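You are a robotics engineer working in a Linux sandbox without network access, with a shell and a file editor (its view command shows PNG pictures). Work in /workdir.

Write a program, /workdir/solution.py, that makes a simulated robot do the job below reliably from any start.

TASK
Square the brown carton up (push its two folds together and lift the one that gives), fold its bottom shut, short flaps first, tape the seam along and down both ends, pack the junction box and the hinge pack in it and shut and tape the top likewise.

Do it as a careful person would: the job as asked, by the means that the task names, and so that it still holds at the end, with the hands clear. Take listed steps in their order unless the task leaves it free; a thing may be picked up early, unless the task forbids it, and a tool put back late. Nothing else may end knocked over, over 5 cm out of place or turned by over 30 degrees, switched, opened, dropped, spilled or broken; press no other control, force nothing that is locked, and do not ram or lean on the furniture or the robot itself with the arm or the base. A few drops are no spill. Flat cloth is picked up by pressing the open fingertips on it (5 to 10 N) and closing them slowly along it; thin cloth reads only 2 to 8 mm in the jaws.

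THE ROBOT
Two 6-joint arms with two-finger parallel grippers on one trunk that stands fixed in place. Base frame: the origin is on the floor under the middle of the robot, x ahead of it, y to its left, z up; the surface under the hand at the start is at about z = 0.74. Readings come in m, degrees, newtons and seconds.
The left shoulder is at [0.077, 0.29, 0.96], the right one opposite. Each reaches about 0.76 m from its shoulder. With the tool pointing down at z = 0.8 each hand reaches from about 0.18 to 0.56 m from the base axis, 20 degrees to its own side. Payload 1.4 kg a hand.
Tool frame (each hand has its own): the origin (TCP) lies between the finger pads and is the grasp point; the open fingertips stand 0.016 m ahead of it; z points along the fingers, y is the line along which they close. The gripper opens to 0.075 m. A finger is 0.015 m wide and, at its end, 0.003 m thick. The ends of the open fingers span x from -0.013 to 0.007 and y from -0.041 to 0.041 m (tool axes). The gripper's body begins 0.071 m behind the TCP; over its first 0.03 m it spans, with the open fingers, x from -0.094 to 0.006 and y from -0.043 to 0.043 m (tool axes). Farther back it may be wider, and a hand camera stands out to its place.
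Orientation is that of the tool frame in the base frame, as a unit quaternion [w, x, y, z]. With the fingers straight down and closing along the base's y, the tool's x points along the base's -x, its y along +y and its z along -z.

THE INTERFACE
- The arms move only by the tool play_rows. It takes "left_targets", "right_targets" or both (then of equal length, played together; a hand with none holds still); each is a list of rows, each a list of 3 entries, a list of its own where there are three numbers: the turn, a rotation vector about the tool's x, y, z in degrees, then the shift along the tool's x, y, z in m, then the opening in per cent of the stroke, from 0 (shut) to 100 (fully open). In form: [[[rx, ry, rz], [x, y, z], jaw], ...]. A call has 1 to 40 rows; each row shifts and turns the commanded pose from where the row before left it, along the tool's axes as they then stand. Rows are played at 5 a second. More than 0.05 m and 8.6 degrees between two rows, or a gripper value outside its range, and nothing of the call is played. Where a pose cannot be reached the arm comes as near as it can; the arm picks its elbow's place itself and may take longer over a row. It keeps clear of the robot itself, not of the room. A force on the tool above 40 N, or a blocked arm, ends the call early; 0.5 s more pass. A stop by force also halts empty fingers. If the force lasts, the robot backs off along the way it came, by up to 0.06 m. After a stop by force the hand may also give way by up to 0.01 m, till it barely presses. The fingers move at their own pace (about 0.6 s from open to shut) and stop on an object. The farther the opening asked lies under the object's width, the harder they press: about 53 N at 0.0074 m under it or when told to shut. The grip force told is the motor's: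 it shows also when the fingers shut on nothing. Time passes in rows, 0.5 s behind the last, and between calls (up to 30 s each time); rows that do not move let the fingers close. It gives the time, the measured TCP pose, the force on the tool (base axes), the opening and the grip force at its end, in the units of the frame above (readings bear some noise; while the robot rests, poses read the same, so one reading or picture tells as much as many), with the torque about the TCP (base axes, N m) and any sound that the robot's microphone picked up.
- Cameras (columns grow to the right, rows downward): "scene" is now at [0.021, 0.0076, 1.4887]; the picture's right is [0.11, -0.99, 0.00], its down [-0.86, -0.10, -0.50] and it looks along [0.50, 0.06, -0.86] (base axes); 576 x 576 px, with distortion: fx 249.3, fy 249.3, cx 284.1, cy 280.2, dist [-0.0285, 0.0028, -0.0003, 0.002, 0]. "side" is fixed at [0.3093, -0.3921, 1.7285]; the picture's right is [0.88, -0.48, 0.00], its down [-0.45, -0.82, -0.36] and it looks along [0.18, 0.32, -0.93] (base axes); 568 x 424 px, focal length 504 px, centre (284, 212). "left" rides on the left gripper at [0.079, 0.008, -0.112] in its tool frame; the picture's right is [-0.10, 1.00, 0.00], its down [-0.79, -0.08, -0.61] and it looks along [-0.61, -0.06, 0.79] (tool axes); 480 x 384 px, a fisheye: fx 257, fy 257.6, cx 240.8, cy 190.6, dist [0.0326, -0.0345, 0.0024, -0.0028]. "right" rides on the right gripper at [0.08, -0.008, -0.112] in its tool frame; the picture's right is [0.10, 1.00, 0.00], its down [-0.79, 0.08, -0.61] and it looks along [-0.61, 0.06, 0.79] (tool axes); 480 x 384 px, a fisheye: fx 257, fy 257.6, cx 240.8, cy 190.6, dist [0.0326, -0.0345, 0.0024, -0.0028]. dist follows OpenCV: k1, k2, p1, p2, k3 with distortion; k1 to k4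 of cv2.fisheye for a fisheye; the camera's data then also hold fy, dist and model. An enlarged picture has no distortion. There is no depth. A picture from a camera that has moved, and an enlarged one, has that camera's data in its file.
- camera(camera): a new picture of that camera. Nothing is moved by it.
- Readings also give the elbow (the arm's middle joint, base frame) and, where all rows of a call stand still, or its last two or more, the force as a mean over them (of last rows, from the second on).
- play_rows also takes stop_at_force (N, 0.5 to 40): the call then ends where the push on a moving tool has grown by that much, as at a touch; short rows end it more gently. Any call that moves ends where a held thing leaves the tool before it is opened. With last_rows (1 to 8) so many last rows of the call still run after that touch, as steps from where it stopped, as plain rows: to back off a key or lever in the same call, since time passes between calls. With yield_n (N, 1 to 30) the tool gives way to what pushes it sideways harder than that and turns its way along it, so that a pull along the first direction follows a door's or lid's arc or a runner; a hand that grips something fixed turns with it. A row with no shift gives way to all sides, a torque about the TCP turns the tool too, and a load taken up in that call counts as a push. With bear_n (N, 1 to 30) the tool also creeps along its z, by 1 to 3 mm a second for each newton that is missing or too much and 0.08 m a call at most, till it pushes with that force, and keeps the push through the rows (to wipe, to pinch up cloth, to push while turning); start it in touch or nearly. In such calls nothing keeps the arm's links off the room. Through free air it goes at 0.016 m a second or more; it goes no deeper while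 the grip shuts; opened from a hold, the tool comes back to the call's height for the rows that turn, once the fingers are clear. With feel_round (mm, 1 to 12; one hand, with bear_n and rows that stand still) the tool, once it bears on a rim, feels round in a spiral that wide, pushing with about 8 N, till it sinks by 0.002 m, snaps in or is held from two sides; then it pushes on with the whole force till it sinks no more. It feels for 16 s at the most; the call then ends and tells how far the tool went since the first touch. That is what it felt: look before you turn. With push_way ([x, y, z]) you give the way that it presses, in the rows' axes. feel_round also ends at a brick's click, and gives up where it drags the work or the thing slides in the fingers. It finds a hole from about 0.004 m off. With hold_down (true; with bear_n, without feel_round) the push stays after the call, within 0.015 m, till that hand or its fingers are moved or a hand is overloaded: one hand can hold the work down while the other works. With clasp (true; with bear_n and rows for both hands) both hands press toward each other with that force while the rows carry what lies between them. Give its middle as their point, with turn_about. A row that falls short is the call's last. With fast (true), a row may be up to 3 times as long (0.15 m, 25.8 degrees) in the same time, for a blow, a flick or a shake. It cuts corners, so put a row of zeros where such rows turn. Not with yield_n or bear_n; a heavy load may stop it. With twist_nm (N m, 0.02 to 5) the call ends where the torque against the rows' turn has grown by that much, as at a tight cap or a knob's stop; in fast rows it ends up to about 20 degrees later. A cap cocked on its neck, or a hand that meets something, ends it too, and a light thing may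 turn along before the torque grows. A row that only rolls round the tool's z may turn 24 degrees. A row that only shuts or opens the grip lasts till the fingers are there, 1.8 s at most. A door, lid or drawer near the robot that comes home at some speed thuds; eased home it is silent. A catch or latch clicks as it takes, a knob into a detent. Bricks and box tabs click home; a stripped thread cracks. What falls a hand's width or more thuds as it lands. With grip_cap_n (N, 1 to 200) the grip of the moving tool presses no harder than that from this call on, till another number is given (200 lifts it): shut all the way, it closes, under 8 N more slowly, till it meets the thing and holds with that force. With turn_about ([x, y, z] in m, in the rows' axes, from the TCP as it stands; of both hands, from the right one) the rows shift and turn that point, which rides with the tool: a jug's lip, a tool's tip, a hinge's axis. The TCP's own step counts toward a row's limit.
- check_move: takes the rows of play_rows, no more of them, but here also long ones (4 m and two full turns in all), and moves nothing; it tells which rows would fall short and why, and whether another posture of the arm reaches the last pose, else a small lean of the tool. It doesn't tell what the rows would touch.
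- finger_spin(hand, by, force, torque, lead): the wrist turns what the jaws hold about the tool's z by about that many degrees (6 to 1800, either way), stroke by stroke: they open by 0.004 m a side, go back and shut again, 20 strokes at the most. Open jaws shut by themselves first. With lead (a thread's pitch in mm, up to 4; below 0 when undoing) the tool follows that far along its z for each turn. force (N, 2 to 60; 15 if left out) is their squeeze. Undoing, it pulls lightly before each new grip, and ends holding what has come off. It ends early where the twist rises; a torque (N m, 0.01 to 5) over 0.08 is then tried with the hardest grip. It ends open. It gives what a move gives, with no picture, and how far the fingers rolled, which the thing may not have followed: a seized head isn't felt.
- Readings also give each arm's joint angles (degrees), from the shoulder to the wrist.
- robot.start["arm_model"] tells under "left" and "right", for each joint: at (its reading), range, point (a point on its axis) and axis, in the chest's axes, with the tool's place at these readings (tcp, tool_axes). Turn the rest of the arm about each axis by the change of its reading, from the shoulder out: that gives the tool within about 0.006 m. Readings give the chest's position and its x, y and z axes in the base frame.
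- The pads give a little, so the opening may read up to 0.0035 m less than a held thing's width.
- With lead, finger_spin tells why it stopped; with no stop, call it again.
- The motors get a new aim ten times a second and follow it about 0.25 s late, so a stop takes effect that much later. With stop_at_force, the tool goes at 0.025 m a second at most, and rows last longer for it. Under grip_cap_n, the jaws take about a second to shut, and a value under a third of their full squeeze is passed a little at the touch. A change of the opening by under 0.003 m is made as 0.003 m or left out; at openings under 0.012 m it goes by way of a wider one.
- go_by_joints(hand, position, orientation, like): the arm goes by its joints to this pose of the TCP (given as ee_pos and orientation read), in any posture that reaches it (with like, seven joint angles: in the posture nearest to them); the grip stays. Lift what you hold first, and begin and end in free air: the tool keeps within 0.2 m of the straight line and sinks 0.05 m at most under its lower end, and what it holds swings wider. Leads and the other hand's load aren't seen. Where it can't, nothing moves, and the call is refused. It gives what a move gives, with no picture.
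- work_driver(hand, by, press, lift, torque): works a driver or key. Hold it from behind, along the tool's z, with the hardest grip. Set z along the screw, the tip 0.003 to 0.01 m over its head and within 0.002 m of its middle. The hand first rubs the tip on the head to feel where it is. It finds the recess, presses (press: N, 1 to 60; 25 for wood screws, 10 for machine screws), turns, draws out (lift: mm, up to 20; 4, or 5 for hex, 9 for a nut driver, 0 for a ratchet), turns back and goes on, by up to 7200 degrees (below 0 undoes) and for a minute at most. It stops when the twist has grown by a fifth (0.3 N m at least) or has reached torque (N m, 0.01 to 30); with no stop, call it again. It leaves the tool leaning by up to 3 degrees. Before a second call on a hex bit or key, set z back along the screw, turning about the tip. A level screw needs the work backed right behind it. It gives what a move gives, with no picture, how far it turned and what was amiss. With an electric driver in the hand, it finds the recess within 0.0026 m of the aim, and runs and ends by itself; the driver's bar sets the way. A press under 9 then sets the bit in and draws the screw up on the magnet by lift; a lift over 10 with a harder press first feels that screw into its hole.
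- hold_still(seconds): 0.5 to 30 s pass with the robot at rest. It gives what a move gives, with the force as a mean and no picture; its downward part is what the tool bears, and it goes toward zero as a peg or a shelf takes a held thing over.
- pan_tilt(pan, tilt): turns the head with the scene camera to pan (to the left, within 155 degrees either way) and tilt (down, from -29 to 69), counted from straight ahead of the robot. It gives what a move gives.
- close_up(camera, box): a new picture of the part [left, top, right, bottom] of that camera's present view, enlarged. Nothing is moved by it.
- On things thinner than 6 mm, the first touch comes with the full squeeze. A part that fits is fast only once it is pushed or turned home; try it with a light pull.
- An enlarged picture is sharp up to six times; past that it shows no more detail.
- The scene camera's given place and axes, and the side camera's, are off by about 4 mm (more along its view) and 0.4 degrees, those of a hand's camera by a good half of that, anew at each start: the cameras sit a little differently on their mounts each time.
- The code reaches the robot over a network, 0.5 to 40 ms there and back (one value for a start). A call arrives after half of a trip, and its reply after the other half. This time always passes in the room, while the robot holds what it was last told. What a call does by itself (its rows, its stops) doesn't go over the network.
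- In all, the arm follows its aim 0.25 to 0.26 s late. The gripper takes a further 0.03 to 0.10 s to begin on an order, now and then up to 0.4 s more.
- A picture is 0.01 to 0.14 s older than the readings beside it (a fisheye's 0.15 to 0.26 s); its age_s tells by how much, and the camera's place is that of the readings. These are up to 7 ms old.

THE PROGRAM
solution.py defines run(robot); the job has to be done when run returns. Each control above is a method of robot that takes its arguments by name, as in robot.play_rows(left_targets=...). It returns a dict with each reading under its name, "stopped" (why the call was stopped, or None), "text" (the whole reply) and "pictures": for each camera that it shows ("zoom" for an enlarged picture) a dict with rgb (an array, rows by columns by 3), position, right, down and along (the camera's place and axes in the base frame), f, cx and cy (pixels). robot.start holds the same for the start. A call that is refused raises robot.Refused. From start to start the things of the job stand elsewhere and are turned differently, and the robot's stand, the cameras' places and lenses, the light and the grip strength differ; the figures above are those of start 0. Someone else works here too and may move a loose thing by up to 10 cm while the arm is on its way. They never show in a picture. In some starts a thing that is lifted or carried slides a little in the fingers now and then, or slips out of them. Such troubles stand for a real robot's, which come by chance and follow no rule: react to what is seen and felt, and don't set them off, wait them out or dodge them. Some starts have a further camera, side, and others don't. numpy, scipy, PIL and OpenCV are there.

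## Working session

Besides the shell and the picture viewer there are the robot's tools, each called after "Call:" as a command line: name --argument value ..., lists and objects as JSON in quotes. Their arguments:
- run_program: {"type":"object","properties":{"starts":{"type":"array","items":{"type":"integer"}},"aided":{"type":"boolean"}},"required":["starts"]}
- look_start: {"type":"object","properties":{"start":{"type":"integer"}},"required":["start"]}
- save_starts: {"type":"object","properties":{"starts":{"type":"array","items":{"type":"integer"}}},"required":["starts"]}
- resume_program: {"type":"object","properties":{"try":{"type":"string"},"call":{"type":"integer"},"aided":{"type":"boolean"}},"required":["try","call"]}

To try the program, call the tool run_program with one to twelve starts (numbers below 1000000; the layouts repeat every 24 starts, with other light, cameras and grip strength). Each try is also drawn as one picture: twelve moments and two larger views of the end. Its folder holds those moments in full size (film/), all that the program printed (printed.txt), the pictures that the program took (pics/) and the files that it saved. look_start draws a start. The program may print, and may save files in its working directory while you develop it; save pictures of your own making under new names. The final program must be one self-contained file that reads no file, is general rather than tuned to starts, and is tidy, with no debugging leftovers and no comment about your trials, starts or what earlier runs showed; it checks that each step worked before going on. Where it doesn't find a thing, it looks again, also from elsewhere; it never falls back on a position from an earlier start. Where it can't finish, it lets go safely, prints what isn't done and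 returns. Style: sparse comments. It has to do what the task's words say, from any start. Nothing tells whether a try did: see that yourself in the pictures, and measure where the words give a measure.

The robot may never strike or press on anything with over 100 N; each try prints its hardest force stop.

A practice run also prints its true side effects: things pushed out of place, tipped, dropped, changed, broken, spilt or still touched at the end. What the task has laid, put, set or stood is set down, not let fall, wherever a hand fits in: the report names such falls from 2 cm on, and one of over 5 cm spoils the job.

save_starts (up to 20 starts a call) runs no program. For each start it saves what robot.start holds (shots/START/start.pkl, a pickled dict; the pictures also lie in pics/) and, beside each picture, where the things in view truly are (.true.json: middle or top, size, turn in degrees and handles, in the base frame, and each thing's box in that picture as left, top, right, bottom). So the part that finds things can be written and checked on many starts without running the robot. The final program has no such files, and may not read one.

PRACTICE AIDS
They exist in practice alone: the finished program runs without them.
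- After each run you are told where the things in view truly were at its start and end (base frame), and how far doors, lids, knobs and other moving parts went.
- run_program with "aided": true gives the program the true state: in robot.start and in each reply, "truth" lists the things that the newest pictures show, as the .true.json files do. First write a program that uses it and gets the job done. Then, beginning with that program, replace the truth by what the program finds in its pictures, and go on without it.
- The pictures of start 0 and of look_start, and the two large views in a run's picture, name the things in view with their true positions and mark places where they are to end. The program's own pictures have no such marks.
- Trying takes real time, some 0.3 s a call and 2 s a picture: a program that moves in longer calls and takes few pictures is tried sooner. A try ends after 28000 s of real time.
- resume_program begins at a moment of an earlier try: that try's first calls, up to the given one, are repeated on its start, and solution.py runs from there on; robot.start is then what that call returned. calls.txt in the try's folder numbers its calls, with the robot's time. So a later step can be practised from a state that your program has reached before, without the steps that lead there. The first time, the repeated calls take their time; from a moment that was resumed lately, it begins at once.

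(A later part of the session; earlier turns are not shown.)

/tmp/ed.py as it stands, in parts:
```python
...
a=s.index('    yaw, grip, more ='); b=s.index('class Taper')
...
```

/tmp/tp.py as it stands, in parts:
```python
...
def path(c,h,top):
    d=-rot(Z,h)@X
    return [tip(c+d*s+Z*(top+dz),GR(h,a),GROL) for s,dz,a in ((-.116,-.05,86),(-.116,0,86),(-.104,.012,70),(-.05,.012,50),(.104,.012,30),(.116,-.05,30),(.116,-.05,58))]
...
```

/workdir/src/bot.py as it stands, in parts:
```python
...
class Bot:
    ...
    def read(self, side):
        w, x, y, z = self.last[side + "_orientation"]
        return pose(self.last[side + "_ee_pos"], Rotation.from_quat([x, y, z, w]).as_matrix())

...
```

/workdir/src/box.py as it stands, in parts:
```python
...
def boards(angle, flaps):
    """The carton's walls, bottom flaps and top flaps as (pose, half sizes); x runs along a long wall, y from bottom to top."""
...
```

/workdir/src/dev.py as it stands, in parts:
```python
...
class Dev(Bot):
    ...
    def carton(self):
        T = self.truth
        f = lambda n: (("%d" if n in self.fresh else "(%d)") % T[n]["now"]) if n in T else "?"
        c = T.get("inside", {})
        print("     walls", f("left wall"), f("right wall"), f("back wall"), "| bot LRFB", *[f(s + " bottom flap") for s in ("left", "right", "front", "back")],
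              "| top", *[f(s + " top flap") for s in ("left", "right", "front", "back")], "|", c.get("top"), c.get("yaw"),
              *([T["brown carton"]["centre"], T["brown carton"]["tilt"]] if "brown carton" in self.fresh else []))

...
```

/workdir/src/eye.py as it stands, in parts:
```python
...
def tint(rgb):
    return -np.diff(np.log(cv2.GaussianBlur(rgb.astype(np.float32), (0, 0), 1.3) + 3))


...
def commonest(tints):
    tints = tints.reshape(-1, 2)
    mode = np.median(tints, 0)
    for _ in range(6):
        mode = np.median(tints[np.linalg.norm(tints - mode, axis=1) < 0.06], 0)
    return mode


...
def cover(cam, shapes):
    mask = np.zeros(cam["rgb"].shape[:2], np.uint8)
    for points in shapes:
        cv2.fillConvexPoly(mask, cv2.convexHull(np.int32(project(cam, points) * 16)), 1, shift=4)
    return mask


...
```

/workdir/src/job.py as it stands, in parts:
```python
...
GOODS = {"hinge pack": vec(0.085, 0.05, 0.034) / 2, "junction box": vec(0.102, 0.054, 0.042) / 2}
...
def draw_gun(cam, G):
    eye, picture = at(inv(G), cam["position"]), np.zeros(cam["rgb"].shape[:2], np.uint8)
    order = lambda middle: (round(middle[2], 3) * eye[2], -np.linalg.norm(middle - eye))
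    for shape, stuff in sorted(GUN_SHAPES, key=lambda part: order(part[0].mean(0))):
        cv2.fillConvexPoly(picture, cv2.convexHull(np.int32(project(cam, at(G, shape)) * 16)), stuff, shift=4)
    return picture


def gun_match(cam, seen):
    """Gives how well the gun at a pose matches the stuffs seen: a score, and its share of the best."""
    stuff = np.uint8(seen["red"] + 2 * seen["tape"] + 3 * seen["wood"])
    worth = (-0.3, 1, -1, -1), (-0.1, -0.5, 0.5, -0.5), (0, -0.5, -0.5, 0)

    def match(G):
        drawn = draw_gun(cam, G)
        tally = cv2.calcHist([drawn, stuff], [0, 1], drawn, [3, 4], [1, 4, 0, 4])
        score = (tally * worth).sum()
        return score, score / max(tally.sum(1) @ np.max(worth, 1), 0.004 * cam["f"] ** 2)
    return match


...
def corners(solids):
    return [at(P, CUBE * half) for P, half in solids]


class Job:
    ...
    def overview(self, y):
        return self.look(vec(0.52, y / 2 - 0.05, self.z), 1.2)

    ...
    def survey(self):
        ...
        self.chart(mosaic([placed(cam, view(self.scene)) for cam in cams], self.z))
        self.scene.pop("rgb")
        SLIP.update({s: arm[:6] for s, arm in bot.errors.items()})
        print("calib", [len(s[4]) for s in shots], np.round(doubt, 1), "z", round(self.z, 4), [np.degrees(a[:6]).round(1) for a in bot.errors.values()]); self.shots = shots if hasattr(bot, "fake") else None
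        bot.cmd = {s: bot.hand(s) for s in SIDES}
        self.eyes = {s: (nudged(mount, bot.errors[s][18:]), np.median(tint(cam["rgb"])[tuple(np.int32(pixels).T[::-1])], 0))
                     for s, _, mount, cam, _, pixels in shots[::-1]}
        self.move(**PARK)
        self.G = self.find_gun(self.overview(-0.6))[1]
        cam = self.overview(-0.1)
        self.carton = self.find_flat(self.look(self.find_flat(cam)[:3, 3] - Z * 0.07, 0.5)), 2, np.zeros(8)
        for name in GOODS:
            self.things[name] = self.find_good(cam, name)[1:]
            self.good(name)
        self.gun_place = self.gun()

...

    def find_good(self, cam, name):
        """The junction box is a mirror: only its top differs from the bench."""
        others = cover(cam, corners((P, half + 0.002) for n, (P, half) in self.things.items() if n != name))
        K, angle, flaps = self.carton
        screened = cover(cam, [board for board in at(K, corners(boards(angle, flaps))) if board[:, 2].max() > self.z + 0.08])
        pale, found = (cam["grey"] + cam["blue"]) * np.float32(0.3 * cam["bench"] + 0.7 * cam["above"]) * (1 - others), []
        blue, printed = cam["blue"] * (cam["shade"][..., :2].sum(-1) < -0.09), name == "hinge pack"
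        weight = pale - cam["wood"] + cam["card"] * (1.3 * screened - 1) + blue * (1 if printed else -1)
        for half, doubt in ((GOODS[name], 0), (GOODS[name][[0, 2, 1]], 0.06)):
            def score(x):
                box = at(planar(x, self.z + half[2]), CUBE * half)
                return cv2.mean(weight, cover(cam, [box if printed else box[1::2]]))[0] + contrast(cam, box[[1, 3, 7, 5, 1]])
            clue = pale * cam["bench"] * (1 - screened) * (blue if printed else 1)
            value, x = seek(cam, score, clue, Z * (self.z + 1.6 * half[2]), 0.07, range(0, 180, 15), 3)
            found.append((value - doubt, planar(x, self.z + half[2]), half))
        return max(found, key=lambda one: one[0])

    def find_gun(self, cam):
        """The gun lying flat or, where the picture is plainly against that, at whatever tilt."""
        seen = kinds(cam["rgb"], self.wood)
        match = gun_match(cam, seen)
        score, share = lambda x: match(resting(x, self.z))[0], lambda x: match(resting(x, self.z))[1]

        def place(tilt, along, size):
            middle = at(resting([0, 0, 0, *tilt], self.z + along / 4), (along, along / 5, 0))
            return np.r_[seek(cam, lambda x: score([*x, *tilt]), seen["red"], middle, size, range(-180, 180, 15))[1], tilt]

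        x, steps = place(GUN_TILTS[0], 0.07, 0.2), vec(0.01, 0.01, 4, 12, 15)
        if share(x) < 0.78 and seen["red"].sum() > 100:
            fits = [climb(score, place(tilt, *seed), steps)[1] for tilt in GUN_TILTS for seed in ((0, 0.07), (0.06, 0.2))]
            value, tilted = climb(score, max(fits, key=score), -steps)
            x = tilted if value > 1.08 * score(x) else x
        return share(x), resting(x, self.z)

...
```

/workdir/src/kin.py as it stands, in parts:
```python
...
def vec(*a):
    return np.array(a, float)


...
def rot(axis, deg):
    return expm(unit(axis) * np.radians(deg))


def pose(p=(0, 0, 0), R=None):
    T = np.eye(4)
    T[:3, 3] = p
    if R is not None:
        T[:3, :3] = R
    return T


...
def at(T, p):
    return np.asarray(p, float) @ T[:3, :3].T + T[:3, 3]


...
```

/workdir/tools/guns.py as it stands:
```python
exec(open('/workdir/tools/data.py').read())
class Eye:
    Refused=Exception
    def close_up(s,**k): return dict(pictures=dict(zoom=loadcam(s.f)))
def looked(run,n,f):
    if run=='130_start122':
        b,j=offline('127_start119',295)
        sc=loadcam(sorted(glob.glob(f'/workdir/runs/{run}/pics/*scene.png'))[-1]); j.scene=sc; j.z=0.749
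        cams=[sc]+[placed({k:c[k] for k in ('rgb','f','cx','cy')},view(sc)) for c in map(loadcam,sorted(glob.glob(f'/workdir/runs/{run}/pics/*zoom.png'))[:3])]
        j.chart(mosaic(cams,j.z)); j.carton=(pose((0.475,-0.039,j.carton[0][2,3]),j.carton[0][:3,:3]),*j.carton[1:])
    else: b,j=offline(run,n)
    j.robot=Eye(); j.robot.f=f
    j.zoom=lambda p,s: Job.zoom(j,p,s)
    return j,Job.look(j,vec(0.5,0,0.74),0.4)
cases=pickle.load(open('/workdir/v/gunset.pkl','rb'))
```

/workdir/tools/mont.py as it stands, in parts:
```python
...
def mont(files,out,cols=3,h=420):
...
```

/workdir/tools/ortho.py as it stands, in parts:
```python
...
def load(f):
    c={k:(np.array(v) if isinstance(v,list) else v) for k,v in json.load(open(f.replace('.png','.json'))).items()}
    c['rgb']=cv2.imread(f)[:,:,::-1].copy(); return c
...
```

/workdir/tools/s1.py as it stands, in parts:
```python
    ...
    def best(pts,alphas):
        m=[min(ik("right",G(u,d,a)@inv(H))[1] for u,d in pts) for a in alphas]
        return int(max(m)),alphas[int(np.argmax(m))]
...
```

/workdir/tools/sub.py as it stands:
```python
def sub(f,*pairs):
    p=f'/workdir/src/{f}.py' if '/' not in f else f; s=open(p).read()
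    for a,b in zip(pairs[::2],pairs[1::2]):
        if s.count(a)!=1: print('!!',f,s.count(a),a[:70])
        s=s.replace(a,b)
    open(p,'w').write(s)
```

View /workdir/v/a.png

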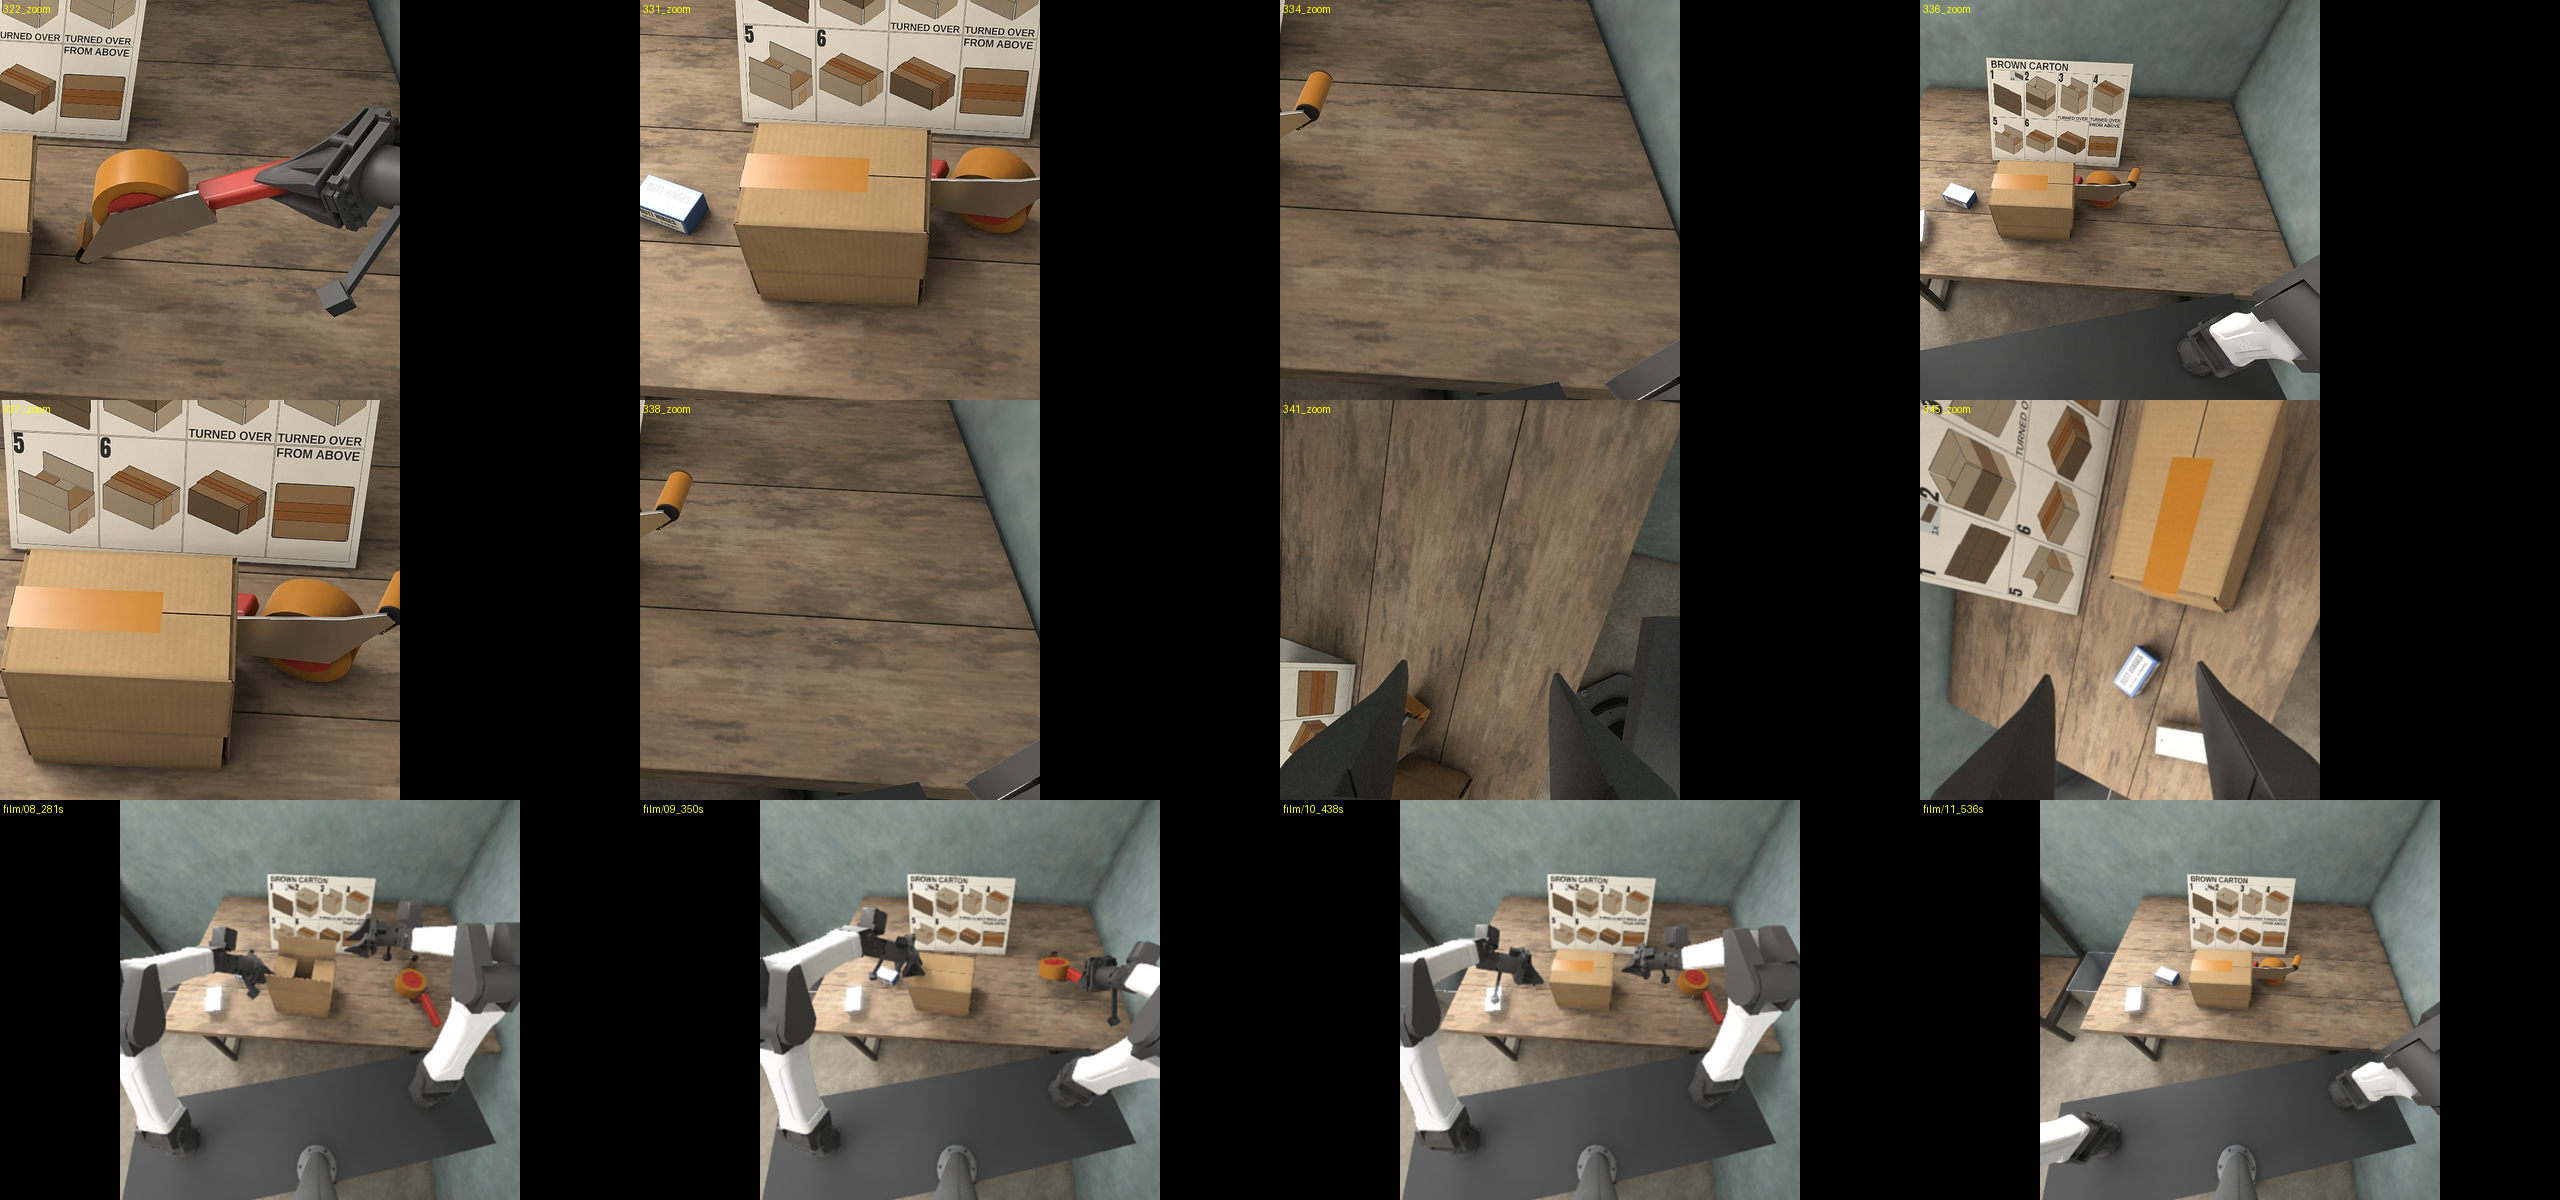

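```bash
cd /workdir && grep -l -i "drop\|restore_gun" exp/*.py | sort -V | tr '\n' ' '; ls exp | grep "^e[0-9]" | sort -V | tail -5 | tr '\n' ' '; f=$(grep -l -i "drop\|restore_gun" exp/e*.py | sort -V | tail -1); echo $f; cat $f; sed -n 113,184p src/dev.py; grep -l "left the tool" runs/*/out.txt | wc -l
```

```text
exp/e63.py exp/e64.py exp/e69.py exp/e70.py exp/e71.py exp/e74.py exp/e75.py exp/e77.py e79.py e80.py e81.py e82.py e101.py exp/e77.py
CAP=1500
def run(robot):
    b,j=begin(robot); rng=np.random.default_rng(int(robot.start["left_ee_pos"][0]*1e5))
    try:
        j.prepare(); j.square(); j.stand(j.site + X * 0.01, (-106, -98)); j.see()
        for turn,sl in ((0,0),(30,0.033),(rng.uniform(15,40),rng.uniform(0,0.02)),(rng.uniform(0,20),rng.uniform(0.02,0.035))):
            print("\nTRY",round(turn),round(sl,3))
            with j.guarded():
                gun_way.__defaults__=(pose(R=rot(Y,turn))@GUN_HOLD@pose((sl,0,0)),)
                try: j.take_gun()
                finally: gun_way.__defaults__=(GUN_HOLD,)
                go=b.go
                def stop(*a,**k):
                    if len(a)==3: raise Stopped("UNNOTICED")
                    return go(*a,**k)
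                b.go=stop
                try: j.tape(j.carton[0])
                finally: del b.go
            j.see()
            if j.G is not j.gun_place: print("LOST"); j.restore_gun()
            j.travel(j.around(*j.carton), right=PARK["right"]); G=j.gun()
            print("RESULT",((at(G,GUN_MIDDLE)-at(j.gun_place,GUN_MIDDLE))*1000).round(),round(heading(G[:3,0])-heading(j.gun_place[:3,0])),G[2,2].round(2))
    except Halt as e: print('HALT',e); j.recover(); j.see()
    finally:
        robot.pan_tilt(pan=120,tilt=0)
def guntruth(b):
    g = b.truth["red tape gun"]; h = vec(*g["handles"][0]); d = vec(*g["centre"]) - h
    R0 = b.read("right")[:3, :3] @ (b.job.H[:3, :3] if b.job.H is not None else np.array([[0, 0, -1], [0, 1, 0], [1, 0, 0.0]]))
    def err(w):
        R = expm(w) @ R0
        return np.r_[(R @ vec(0.0933, 0.0173, 0) - d) * 10, R[2, 2] - np.cos(np.radians(g["tilt"])), w * 0.02]
    return pose(h, expm(least_squares(err, np.zeros(3)).x) @ R0)


WALLS = ("front", "right", "back", "left")


def cartontruth(b):
    T = b.truth
    th = [T[n]["now"] if n != "back wall" else 180 - T[n]["now"] for n in ("left wall", "right wall", "back wall") if n in b.fresh] or [getattr(b, "th", 2 if "left wall" not in T else T["left wall"]["now"])]
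    b.th = th = th[0]
    names = ["brown carton"] + [w + " wall" for w in WALLS[1:]] + [w + e for e in (" bottom flap", " top flap") for w in WALLS]
    flaps = vec(*[T[n]["now"] if n in T else 0 for n in names[4:]])
    A, B = [], []
    for n, (P, half) in zip(names, boards(th, flaps)):
        if n in b.fresh:
            A.append(P[:3, 3]); B.append(T[n]["centre"])
            if "pivot" in T[n] and "flap" in n:
                A.append(at(P, Y * FLAP / 2 * (1 if "bottom" in n else -1))); B.append(T[n]["pivot"])
    if "inside" in b.fresh:
        A.append(vec(-arc(SHORT / 2, th)[0], -0.0397, 0)); B.append(T["inside"]["top"])
    c = T.get("brown carton") or T["inside"]
    K = T.get("K")
    if K is None:
        K = pose(T["inside"]["top"], rot(Z, c["yaw"])) @ pose(Y * 0.0397)
    if len(A) > 1:
        A, B = np.array(A), np.array(B)
        K = nudged(K, least_squares(lambda d: np.r_[(at(nudged(K, d), A) - B).ravel(), d * 0.002], np.zeros(6)).x)
    T["K"] = K
    return K, th, flaps


class Aided(Work):
    flipped, hybrid = False, False

    def zoom(self, point, size):
        close = self.robot.close_up
        def spy(**k):
            r = close(**k); self.bot.note(r); return r
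        self.robot.close_up = spy
        try: return Work.zoom(self, point, size)
        finally: del self.robot.close_up

    def look(self, point, size):
        global CAM
        CAM = Work.look(self, point, size)
        return CAM

    def see(self, *beliefs):
        beliefs = beliefs or [self.carton]
        K, a, f = Work.see(self, *beliefs)
        if not self.bot.truth:
            print(f"[{self.robot.n}] see", K[:2, 3].round(3), round(heading(K[:3, 0])), round(a), f[4:].round()); return K, a, f
        T, th, g = self.truly()
        pickle.dump(dict(cam={k: v for k, v in CAM.items() if k not in ("shade", "pale", *TINTS)}, wood=self.wood, leaflet=self.leaflet, z=self.z, beliefs=beliefs, truth=(T, th, g), fresh=self.bot.fresh), open(f"see{self.robot.n:03}.pkl", "wb"))
        print(re.sub(" +", " ", f"[{self.robot.n}] see {K[:2, 3].round(3)} {heading(K[:3, 0]):.0f} err {((K - T)[:3, 3] * 1000).round().astype(int)} {np.degrees(logm(K[:3, :3] @ T[:3, :3].T)).round().astype(int)} a {a:.0f}/{th:.0f} f {f[4:].round().astype(int)}/{g[4:].round().astype(int)}"))
        if self.hybrid:
            self.carton = K, a, g
        return self.carton

    def truly(self):
        K, a, f = cartontruth(self.bot)
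        alike = [(K, a, f), (K @ pose(R=rot(Z, 180)), 180 - a, f[[4, 7, 6, 5, 0, 3, 2, 1]])]
        alike += [(K @ pose((0, 0, arc(SHORT, a)[1] - SHORT), rot(Y, 180)), a, f[[2, 3, 0, 1, 6, 7, 4, 5]]) for K, a, f in alike]
        return max(alike, key=lambda c: (c[0][:3, :3] * self.carton[0][:3, :3]).sum())


66
```

```bash
cd /workdir && cat src/plan.py; grep -n "^def \|^[A-Z_, ]* = " src/eye.py src/kin.py src/box.py | cut -d: -f3- | tr '\n' ';'; sed -n '/^def seek/,/^def [a-z]*(/p;/^def kinds/,/^$/p;/^def climb/,/^$/p' src/eye.py; sed -n '/^TINTS/,/}/p' src/eye.py
```

```text
LIMB = 0.04
CUBE = np.array([(x, y, z) for x in (-1, 1) for y in (-1, 1) for z in (-1, 1)])
ATTITUDES = np.array([down(yaw, lean, toward) for lean in range(0, 95, 10)
                      for toward in np.linspace(-180, 180, 1 + round(30 * np.sin(np.radians(lean))), endpoint=False)
                      for yaw in range(-180, 180, 15)])


def hull(opening):
    """Points on the hand in tool axes, and the room that each should have."""
    points = []
    for s in (-1, 1):
        for d in (0.012, 0.027, 0.042, 0.058, 0.074):
            points += [(x, s * (opening / 2 + 0.003 + 0.31 * d), 0.016 - d) for x in np.linspace(0.006, -0.004 - 1.23 * d, 2 + int(d / 0.018))]
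        points += [(x, s * y, z) for x in (-0.094, -0.06, -0.027, 0.006) for y in (0.015, 0.043) for z in (-0.073, -0.097)]
        points += [(x, s * 0.018, z) for x in (0.035, 0.068, 0.1) for z in (-0.107, -0.137)]
    points += [(x - 0.044, y, z) for x, y in zip(*arc(0.034, np.arange(0, 360, 60))) for z in (-0.13, -0.165, -0.195)]
    points = np.array(points)
    return points, np.minimum(0.22 * np.hypot(points[:, 0], points[:, 2] - 0.016), 0.02)


def carried(T, points):
    return points @ np.swapaxes(T[..., :3, :3], -1, -2) + T[..., None, :3, 3]


def distance(points, solids):
    least = np.full(points.shape[:-1], np.inf)
    for P, half in solids:
        d = abs(at(inv(P), points)) - half
        least = np.minimum(least, np.linalg.norm(np.maximum(d, 0), axis=-1) + np.minimum(d.max(-1), 0))
    return least


def room(T, solids, opening=0.0):
    """The hand's clearance at poses T; 1 is ample, 0 is a touch."""
    points, need = hull(opening)
    return (distance(carried(T, points), solids) / need).min(-1)


def forearm(side, T):
    """The middles of balls of radius LIMB that fill the forearm and the wrist."""
    q = ik(side, T)[0]
    out = np.stack([np.cos(q[..., 0]), np.sin(q[..., 0]), 0 * q[..., 0]], -1)
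    way = lambda pitch: out * np.cos(pitch)[..., None] - Z * np.sin(pitch)[..., None]
    elbow = BASE[side] + 0.02 * out + UPPER * way(q[..., 1] - np.pi / 2)
    fore, pitch = FORE * way(q[..., 1] + q[..., 2] - FORE_BEND), q[..., 1:4].sum(-1)
    wrist = elbow + fore + WRIST * way(pitch)
    return np.stack([elbow + t * fore for t in (0.4, 0.6, 0.8, 1)] + [wrist, wrist + 0.045 * way(pitch - np.pi / 2)], -2)


def ease(side, T, solids, opening=0.0):
    score = ik(side, T)[1] / 18
    fine = score > -1
    score[fine] = np.min([score[fine], room(T[fine], solids, opening), (distance(forearm(side, T[fine]), solids).min(-1) - LIMB) / 0.02], 0)
    return score


def clearance(side, T, solids, opening, cargo):
    points = np.r_[hull(opening)[0], [TIP + Y * opening / 2, TIP - Y * opening / 2], cargo]
    return np.minimum(distance(carried(T, points), solids).min(-1), distance(forearm(side, T), solids).min(-1) - LIMB)


def tips(p, R, point=TIP):
    T = np.tile(np.eye(4), (len(R), 1, 1))
    T[:, :3, :3], T[:, :3, 3] = R, p - R @ point
    return T


def touch(p, normal, R):
    """The pose in which the shut fingertips touch a face at p."""
    return tip(p + normal * (abs(normal @ R) @ (0.006, 0.003, 0)), R)


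def attitude(side, stations, opening=0.0, like=None, among=ATTITUDES):
    """The one attitude of the tool that best serves all (tip place, solids) stations."""
    score = np.full(len(among), 1.0)
    for p, _ in stations:
        score = np.minimum(score, ik(side, tips(p, among))[1] / 18)
    for p, solids in stations:
        fine = score > min(0.3, score.max() - 0.01)
        score[fine] = np.minimum(score[fine], room(tips(p, among[fine]), solids, opening))
        score[~fine] -= 9
    best = np.argmax(score + (0 if like is None else 0.1 * np.einsum("nij,ij->n", among, like)))
    return among[best], score[best]


def reaching(side, R, *points):
    """The attitude R, leaned outward no more than it takes to reach the points."""
    axis = np.cross(points[0] - BASE[side], Z)
    return max((rot(axis, lean) @ R for lean in range(0, 40, 4)), key=lambda R: min(10, *(ik(side, tip(p, R))[1] for p in points)))


def body(T):
    return [(T @ pose((-0.044, 0, -0.12)), vec(0.05, 0.045, 0.07)), (T @ pose((-0.035, 0, -0.035)), vec(0.045, 0.06, 0.03))]


def limbs(side, T, opening):
    """Clouds of points whose hulls hold the arm and the hand."""
    points, balls = hull(opening)[0], forearm(side, T)
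    x, y, z = points.T
    hand = [at(T, points[part]) for part in ((z > -0.08) & (y > 0), (z > -0.08) & (y < 0), (z < -0.06) & (x < 0.01), (z < -0.1) & (x > -0.02))]
    elbow = 3 * balls[0] - 2 * balls[1]
    return [(np.array(part)[:, None] + CUBE * pad).reshape(-1, 3)
            for parts, pad in ((hand, 0.008), (([BASE[side], elbow], [elbow, balls[3]], balls[3:]), LIMB)) for part in parts]


def view(cam):;def placed(cam, T):;def project(cam, P):;def sample(cam, P, image=None):;CELL = 0.00125;CORNER = vec(0.1, -0.85);def grid(z):;def mosaic(cams, z):;    G = grid(z);def grain(rgb):;def nudged(T, d):;def locate(cam, top, z, usable, reaches=(44, 8, 3)):;def truer(side, q, arm):;    T = fk(side, q + slip(side, q, arm));def joints(side, T, arm):;def calibrate(scene, z, shots, doubt):;        T = nudged(truer(side, q, x[7:]), x[31:]) @ nudged(mount, x[25:]);            J = np.array([errors(x[mine] + d, *shot) - r for d in np.eye(len(mine)) * 1e-6]) / 1e-6;TINTS = dict(wood=(0, 0), card=(0.045, 0.14), tape=(0.29, 0.62), red=(0.62, -0.14), grey=(-0.11, -0.125), blue=(-0.3, -0.38));def tint(rgb):;def shade(rgb):;def commonest(tints):;def kinds(rgb, wood):;def front_edge(top, stuff, start):;def cover(cam, shapes):;def covered(cam, shapes, weight):;def contrast(cam, ring):;def lifted(cam, pixel, z):;def climb(score, x, steps):;def seek(cam, score, clue, middle, size, yaws, tries=1):;def slip(side, q, arm):;    J = np.c_[np.cross(axes, T[:3, 3] - points), axes];def nearness(cam, P, half):;    V = inv(view(cam)) @ P;def edges(cam):;X, Y, Z = np.eye(3);BASE = {"left": np.array([0.06, 0.3, 0.96]), "right": np.array([0.06, -0.3, 0.96])};UPPER, FORE, FORE_BEND, WRIST = 0.264, np.hypot(0.245, 0.06), np.arctan2(0.06, 0.245), 0.074;REACH = UPPER + FORE - 0.006;TCP = np.array([0.044,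 0.0, 0.1663]);LOW = np.radians([-148, -88, -64, -88, -88, -118]);HIGH = np.radians([148, 118, 85, 88, 88, 118]);SLIP = {side: np.zeros(6) for side in BASE};AMID = np.array([0.4, 0, 0.1]);FLANGE = np.array([[0.0, 0, 1], [0, 1, 0], [-1, 0, 0]]);def vec(*a):;def unit(v):;def expm(w):;def logm(R):;def rot(axis, deg):;def pose(p=(0, 0, 0), R=None):;    T = np.eye(4);def inv(T):;def at(T, p):;def heading(v):;def shifted(T, d):;def blend(A, B, t):;    R = A[:3, :3] @ expm(t * logm(A[:3, :3].T @ B[:3, :3]));def frame(z, y):;def wrap(deg, period=360):;def chain(side, q):;    R = expm(Z * q[0]);        R = R @ expm(axis * angle);    R = R @ FLANGE;def fk(side, q):;def ik(side, T):;STIFF = vec(75, 75, 75, 9, 9, 9);TIP = vec(0, 0, 0.016);def tip(p, R, point=TIP):;def levers(side, q, point):;def pressing(side, T, force, point=TIP):;def droop(q):;def down(yaw=0, lean=0, toward=None):;def arc(radius, deg):;LONG, SHORT, FLAP, BOARD = 0.2, 0.14, 0.0714, 0.0035;CREASES = (0.0456, 0.0418);HEIGHT = CREASES[0] + BOARD / 2;def boards(angle, flaps):;        W = pose((ring[i] + ring[i + 1]) / 2, frame(np.cross(along, Y), Y)) @ pose(-Z * BOARD / 2);def upended(K, angle, flaps):;def bent(flaps, changes):;def kinds(rgb, wood):
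    """Masks of the stuffs in a picture, told by their tint against the bench's, with an allowance for clipped red."""
    tints = tint(rgb) - wood
    tints = np.where(cv2.blur(rgb, (3, 3))[..., :1] > 248, np.maximum(tints, tints[..., 1:]), tints)
    nearest = np.linalg.norm(tints[..., None, :] - np.float32(list(TINTS.values())), axis=-1).argmin(-1)
    return {name: np.float32(nearest == i) for i, name in enumerate(TINTS)}

def climb(score, x, steps):
    simplex = np.r_[np.zeros((1, len(x))), np.eye(len(x))]
    fit = minimize(lambda d: -score(x + d * steps), simplex[0], method="Nelder-Mead", options=dict(initial_simplex=simplex, xatol=0.03, fatol=np.inf))
    return -fit.fun, x + fit.x * steps

def seek(cam, score, clue, middle, size, yaws, tries=1):
    """The x, y and yaw with the best score, for a thing whose middle lies near one of the plainest blobs of the clue."""
    wide, steps, found = int(size * cam["f"] / (cam["position"][2] - middle[2] + 0.08)), vec(0.012, 0.012, 8), []
    near, far = (cv2.blur(clue, (k * wide,) * 2, borderType=cv2.BORDER_CONSTANT) for k in (1, 3))
    blobs = cv2.blur(near - far, (wide // 2,) * 2)
    for n in range(tries):
        pixel = cv2.minMaxLoc(blobs)[3]
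        cv2.circle(blobs, pixel, wide * 2 // 3, 0, -1)
        starts = [vec(*(lifted(cam, pixel, middle[2]) - rot(Z, yaw) @ middle)[:2], yaw) for yaw in yaws]
        found += [climb(score, x, steps) for x in sorted(starts, key=score)[-2 if n else -3:]]
    return climb(score, max(found, key=lambda one: one[0])[1], -steps / 3)


def slip(side, q, arm):
TINTS = dict(wood=(0, 0), card=(0.045, 0.14), tape=(0.29, 0.62), red=(0.62, -0.14), grey=(-0.11, -0.125), blue=(-0.3, -0.38))


def tint(rgb):
    return -np.diff(np.log(cv2.GaussianBlur(rgb.astype(np.float32), (0, 0), 1.3) + 3))


def shade(rgb):
    return np.dstack([tint(rgb), np.log(cv2.GaussianBlur(rgb.sum(-1, dtype=np.float32), (0, 0), 0.8) + 20) / 5])


def commonest(tints):
    tints = tints.reshape(-1, 2)
    mode = np.median(tints, 0)
    for _ in range(6):
        mode = np.median(tints[np.linalg.norm(tints - mode, axis=1) < 0.06], 0)
    return mode


def kinds(rgb, wood):
    """Masks of the stuffs in a picture, told by their tint against the bench's, with an allowance for clipped red."""
    tints = tint(rgb) - wood
    tints = np.where(cv2.blur(rgb, (3, 3))[..., :1] > 248, np.maximum(tints, tints[..., 1:]), tints)
    nearest = np.linalg.norm(tints[..., None, :] - np.float32(list(TINTS.values())), axis=-1).argmin(-1)
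    return {name: np.float32(nearest == i) for i, name in enumerate(TINTS)}
```

```bash
cd /workdir && python3 - <<'E'
import glob,re
for f in sorted(sum((glob.glob(f'runs/{n}_*/calls.txt') for n in (148,158,163,169,171)),[])):
    L=[l.split() for l in open(f) if re.match(r'\d+ ',l)]
    code={'play_rows':'p','close_up':'Z','camera':'C','go_by_joints':'!','hold_still':'h','pan_tilt':'t'}
    s=''.join(code[l[3]] for l in L); t=[float(l[1]) for l in L]
    for m in re.finditer(r'!!',s):
        i=m.start()
        c=s.rfind('C',0,i)
        print(f[5:17],i,s[max(0,i-26):i],'since C %.1f'%(t[i-1]-t[c]),[round(b-a,1) for a,b in zip(t[i-5:i-1],t[i-4:i])],len(s))
E
cat exp/e75.py
```

```text
148_start197 98 pZZppppZZppppppppppppppppp since C 68.0 [1.0, 2.3, 1.5, 1.6] 624
148_start198 305 ZppZppZZppppZpZpCpppppCppp since C 4.2 [0.0, 1.2, 0.9, 2.1] 673
148_start200 268 ZppZppZZppppZpZpCpppppCppp since C 5.2 [0.0, 1.2, 0.9, 3.1] 645
148_start203 217 pppZpZpCpppppCppppppZppppp since C 24.6 [4.8, 1.7, 1.1, 4.5] 238
158_start220 600 pZpZppppppppppppppppppppZp since C 42.7 [1.1, 3.3, 0.0, 2.2] 642
158_start220 617 pppppppZp!!pppppZpZZpCpppp since C 6.4 [1.8, 1.3, 1.1, 2.2] 642
158_start222 251 pZpZpZpppppppppppppppppppp since C 40.6 [0.7, 1.2, 1.5, 2.5] 663
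163_start234 265 ppZppZppZppZZppppZpZpCpppp since C 7.9 [1.8, 3.7, 1.3, 1.1] 649
163_start237 235 pZpZppppppppppppppppppppZp since C 43.8 [1.5, 3.6, 0.0, 1.4] 684
163_start237 374 pZpZpZpppppppppppppppppppp since C 42.2 [0.7, 1.2, 1.6, 2.6] 684
169_start241 367 pppppZppppppppppZpZZpCpppp since C 7.0 [1.3, 2.8, 1.1, 1.8] 628
169_start245 67 ZZZpZpCppppppppppZpZpCpppp since C 8.3 [1.3, 3.1, 1.2, 2.7] 660
169_start245 475 pppppppppZpppppppZpZpCpppp since C 9.1 [1.8, 3.7, 1.1, 2.5] 660
169_start250 298 pZpZpZpppppppppppppppppppp since C 42.9 [0.7, 1.4, 1.5, 2.9] 482
169_start250 474 ZZZZpppppppZpZZZZpppppppZp since C 181.0 [1.3, 1.2, 0.0, 2.5] 482
171_start254 184 pppppppppZpppppppZpZpCpppp since C 9.4 [1.8, 3.7, 1.1, 2.8] 691
171_start254 401 pppppZppppppppppZpZZpCpppp since C 7.4 [1.4, 2.7, 1.2, 2.1] 691
171_start254 422 Cpppp!!ppppppCpZZpZZpCpppp since C 7.7 [1.4, 2.9, 1.1, 2.3] 691
171_start262 82 ppZZppppZZpppppppppppppppp since C 66.0 [3.2, 1.1, 2.3, 2.0] 309
171_start262 282 pZppZZppppZpZpCpppppCpppZp since C 8.3 [0.9, 3.1, 0.0, 3.2] 309
CAP=1500
def run(robot):
    b,j=begin(robot); rng=np.random.default_rng(int(robot.start["left_ee_pos"][0]*1e5)+SEED); left=[None]
    def play_rows(**k):
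        b.robot.n+=1
        if b.robot.n>CAP: raise RuntimeError("cap")
        rows=k.get("right_targets")
        if left[0] is not None and j.H is not None and rows:
            for i,r in enumerate(rows):
                left[0]-=np.linalg.norm(r[1])+0.1*np.radians(np.linalg.norm(r[0])) if len(rows)>2 else 0
                if left[0]<0:
                    left[0]=None; n=min(i+3,len(rows)); print(f"\nDROP call {b.robot.n} row {i}/{len(rows)}")
                    k={key:(v[:n] if key.endswith("targets") else v) for key,v in k.items()}
                    k["right_targets"]=[[r[0],r[1],r[2] if m<i else 36] for m,r in enumerate(rows[:n])]
                    robot.play_rows(**k); b.robot.n+=1
                    r=robot.play_rows(right_targets=[[[0,0,0],[0,0,0],0]])
                    r=dict({key:v for key,v in r.items() if key!="pictures"}); r["stopped"]="test: the held thing left the tool"
                    g=[t for t in r["truth"] if "gun" in t["name"]]; print("LANDED",*[(t["centre"],t["yaw"],t["tilt"]) for t in g],r["right_opening"])
                    return r
        return robot.play_rows(**k)
    b.robot.play_rows=play_rows
    try:
        j.prepare(); j.square(); j.stand(j.site + X * 0.01, (-106, -98))
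        for k in range(4):
            left[0]=rng.uniform(0.2,1.15)
            j.tape_half(); print("DONE",k)
            if k<1: j.turn(j.spot,180,1.5)
    except Halt as e: print('HALT',e); j.recover(); j.see()
    finally:
        robot.pan_tilt(pan=120,tilt=0)
SEED=0
```

```bash
cd /workdir && cat tools/lib.py | head -30; cat tools/gunfit.py | head -40; cat runs/171_start262/pics/337_zoom.json | tr -d ' \n' | cut -c1-500; ls *.pkl tools/*.pkl data 2>/dev/null | head
```

```text
exec(''.join(open(f'/workdir/src/{n}.py').read() for n in ('kin','eye','box','plan','bot','job','move','goods','square','turn','shut','tape','work','dev')))
exec(open('/workdir/tools/guns.py').read())
def drum(radius, x, y, *heights):
    return np.array([(x + u, y + v, z) for u, v in zip(*arc(radius, np.arange(0, 360, 15))) for z in heights])
HANDLE = np.r_[CUBE * (0.0625, 0.012, 0.01), CUBE * (0.0625, 0.007, 0.015)] + X * 0.002
PLATE = np.array([(x, y, -0.029) for x, y in ((0.05, -0.015), (0.05, 0.04), (0.16, 0.04), (0.235, -0.04))])
GUN_SHAPES = ((HANDLE, "red"), (PLATE, "steel"), (drum(0.055, 0.126, 0.027, -0.024, 0.024), "tape"), (drum(0.012, 0.2345, -0.0335, -0.024, 0.024), "tape"),
              (drum(0.036, 0.126, 0.027, 0.025), "red"), (drum(0.036, 0.126, 0.027, -0.025), "red"))
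GUN_SKIN = np.vstack([s for s,_ in GUN_SHAPES]+[drum(0.013,0.126,0.027,0.03)])
def resting(x, z):
    R = rot(Z, x[2]) @ rot(Y, x[3]) @ rot(X, x[4])
    return pose((x[0], x[1], z - (GUN_SKIN @ R[2]).min()), R)
LAB=dict(red=1,tape=2,steel=3)
WORTH=np.array([[0,0,0,0,0],[-0.3,1,-1,-1,-0.3],[-0.1,-0.5,0.5,-0.5,-0.1],[0,-0.5,-0.5,0,0]])
def drawn(cam,G):
    eye=at(inv(G),cam['position']); im=np.zeros(cam['rgb'].shape[:2],np.uint8)
    for shape,kind in sorted(GUN_SHAPES,key=lambda s:(round(s[0][:,2].mean(),3)*eye[2],-np.linalg.norm(s[0].mean(0)-eye))):
        cv2.fillConvexPoly(im,cv2.convexHull(np.int32(project(cam,at(G,shape))*16)),LAB[kind],shift=4)
    return im
def fit(j,cam):
    k=kinds(cam['rgb'],j.wood); cam=dict(cam,**k); stuff=np.uint8(k['red']+2*k['tape']+3*k['wood']+4*k['card'])
    def score(x):
        im=drawn(cam,resting(x,j.z))
        return (cv2.calcHist([im,stuff],[0,1],im,[4,5],[0,4,0,5])*WORTH).sum()
    def share(x):
        im=drawn(cam,resting(x,j.z)); return score(x)/((im==1).sum()+0.5*(im==2).sum())
    out=[]
    for tilt in ((0,0),(-5,180),(49,-90),(14,-90),(-21,-90),(-6,90)):
        v,x=seek(cam,lambda x:score([*x,*tilt]),cam['red'],at(resting([0,0,0,*tilt],j.z+0.016),(0.07 if tilt[1]==0 else 0.015,0.012,0)),0.2,range(-180,180,15))
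        x=np.r_[x,tilt]; w,y=climb(score,x,vec(0.01,0.01,4,12,15))
        out.append((v,x,w,y,share(x),share(y)))
    return out
L=logof('128_start119')
tr=lambda n:[l for l in L if l['n']<=n][-1]['truth']['red tape gun']
extra=[dict(run='128_start119',n=n,f=f'/workdir/runs/128_start119/pics/{p}_zoom.png',g=tr(n),G=np.eye(4)) for n,p in ((298,337),(305,352),(305,354),(305,355),(318,366),(318,369),(318,370))]
extra+=[dict(run='130_start122',n=0,f=f'/workdir/runs/130_start122/pics/{p}_zoom.png',g=dict(handles=[[0.43,-0.10,0.85]],centre=[0.388,-0.182,0.821],tilt=90),G=np.eye(4)) for p in (671,672,674,695)]
if __name__=='__main__':
    ims=[]
    for c in extra+[c for c in cases if c['run']>'124']:
        j,cam=looked(c['run'],c['n'],c['f']); t=time.time(); o=fit(j,cam)
        a=max(o[:2],key=lambda r:r[0]); b=max(o,key=lambda r:r[2]); A,B=resting(a[1],j.z),resting(b[3],j.z)
{"position":[0.0225,-0.012,1.4908],"right":[-0.1727,-0.985,0.0],"down":[-0.8356,0.1465,-0.5295],"along":[0.5216,-0.0914,-0.8483],"f":1166.8,"cx":259.6,"cy":455.2,"age_s":0.039}
tools/layouts.pkl
```

```bash
cd /workdir && python3 - <<'E'
exec(open('tools/sub.py').read())
sub('/workdir/src/job.py','''def gun_match(cam, seen):
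    """Gives how well the gun at a pose matches the stuffs seen: a score, and its share of the best."""
    stuff = np.uint8(seen["red"] + 2 * seen["tape"] + 3 * seen["wood"])
''','''def gun_match(cam, seen, screened=0):
    """Gives how well the gun at a pose matches the stuffs seen: a score, and its share of the best."""
    stuff = np.uint8(seen["red"] + 2 * seen["tape"] + 3 * seen["wood"] + 4 * screened * (1 - seen["red"] - seen["wood"]))
''','''        match = gun_match(cam, seen)
''','''        match = gun_match(cam, seen, self.screen(cam))
''','''        K, angle, flaps = self.carton
        screened = cover(cam, [board for board in at(K, corners(boards(angle, flaps))) if board[:, 2].max() > self.z + 0.08])
        pale, found =''','''        screened = self.screen(cam)
        pale, found =''','''    def find_good(self''','''    def screen(self, cam):
        """Where the carton may hide things in a picture."""
        K, angle, flaps = self.carton
        return cover(cam, [board for board in at(K, corners(boards(angle, flaps))) if board[:, 2].max() > self.z + 0.08])

    def find_good(self''','''        self.G = self.find_gun(self.overview(-0.6))[1]
        cam = self.overview(-0.1)
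''','''        cam = self.overview(-0.1)
''','''        for name in GOODS:
            self.things''','''        self.G = self.find_gun(self.overview(-0.6))[1]
        for name in GOODS:
            self.things''')
E
cat > /tmp/t1.py <<'E'
exec(open('/workdir/tools/lib.py').read())
sys=__import__('sys'); sys.path.insert(0,'/workdir/tools'); from mont import mont
from PIL import Image
class F(Work):
    def __init__(s): pass
j=F(); j.z=0.7473; j.things={}
K=pose((0.57,-0.064,0.864),rot(Z,77)@rot(X,-90))
j.carton=K,90,vec(90,90,90,90,0,0,0,0)
c=np.mean([at(K,P[:3,3]) for P,h in boards(90,j.carton[2])[:4]],0); K[:2,3]+=vec(0.5,-0.047)-c[:2]
ims=[]
for n in (334,336,337,339,341):
    cam={k:np.array(v) if isinstance(v,list) else v for k,v in json.load(open(f'runs/171_start262/pics/{n}_zoom.json')).items()}
    cam['rgb']=np.array(Image.open(f'runs/171_start262/pics/{n}_zoom.png').convert('RGB'))
    if n in(334,341): j.wood=commonest(tint(cam['rgb']))
    t=time.time(); s,G=j.find_gun(cam); print(n,round(s,2),G[:3,3],Rotation.from_matrix(G[:3,:3]).as_euler('ZYX',True).round(),round(time.time()-t,1))
    im=cam['rgb'].copy(); d=draw_gun(cam,G); im[cv2.Canny(d*60,10,20)>0]=(0,255,0); im[cv2.Canny(j.screen(cam)*200,10,20)>0]=(0,0,255); ims.append(Image.fromarray(im))
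mont(ims[1:4],'v/a.png',3,480)
E
python3 /tmp/t1.py
```

```text
334 0.0 [ 0.6809 -0.3185  0.7763] [-18.   0.   0.] 0.2
336 0.66 [ 0.5998 -0.1352  0.7819] [-124.  -21.  -90.] 3.9
337 0.76 [ 0.6003 -0.1361  0.7825] [-125.  -21.  -89.] 4.9
339 0.75 [ 0.6015 -0.1372  0.781 ] [-126.  -22.  -89.] 4.9
341 0.0 [0.7078 0.031  0.7763] [59.  0.  0.] 0.3
```

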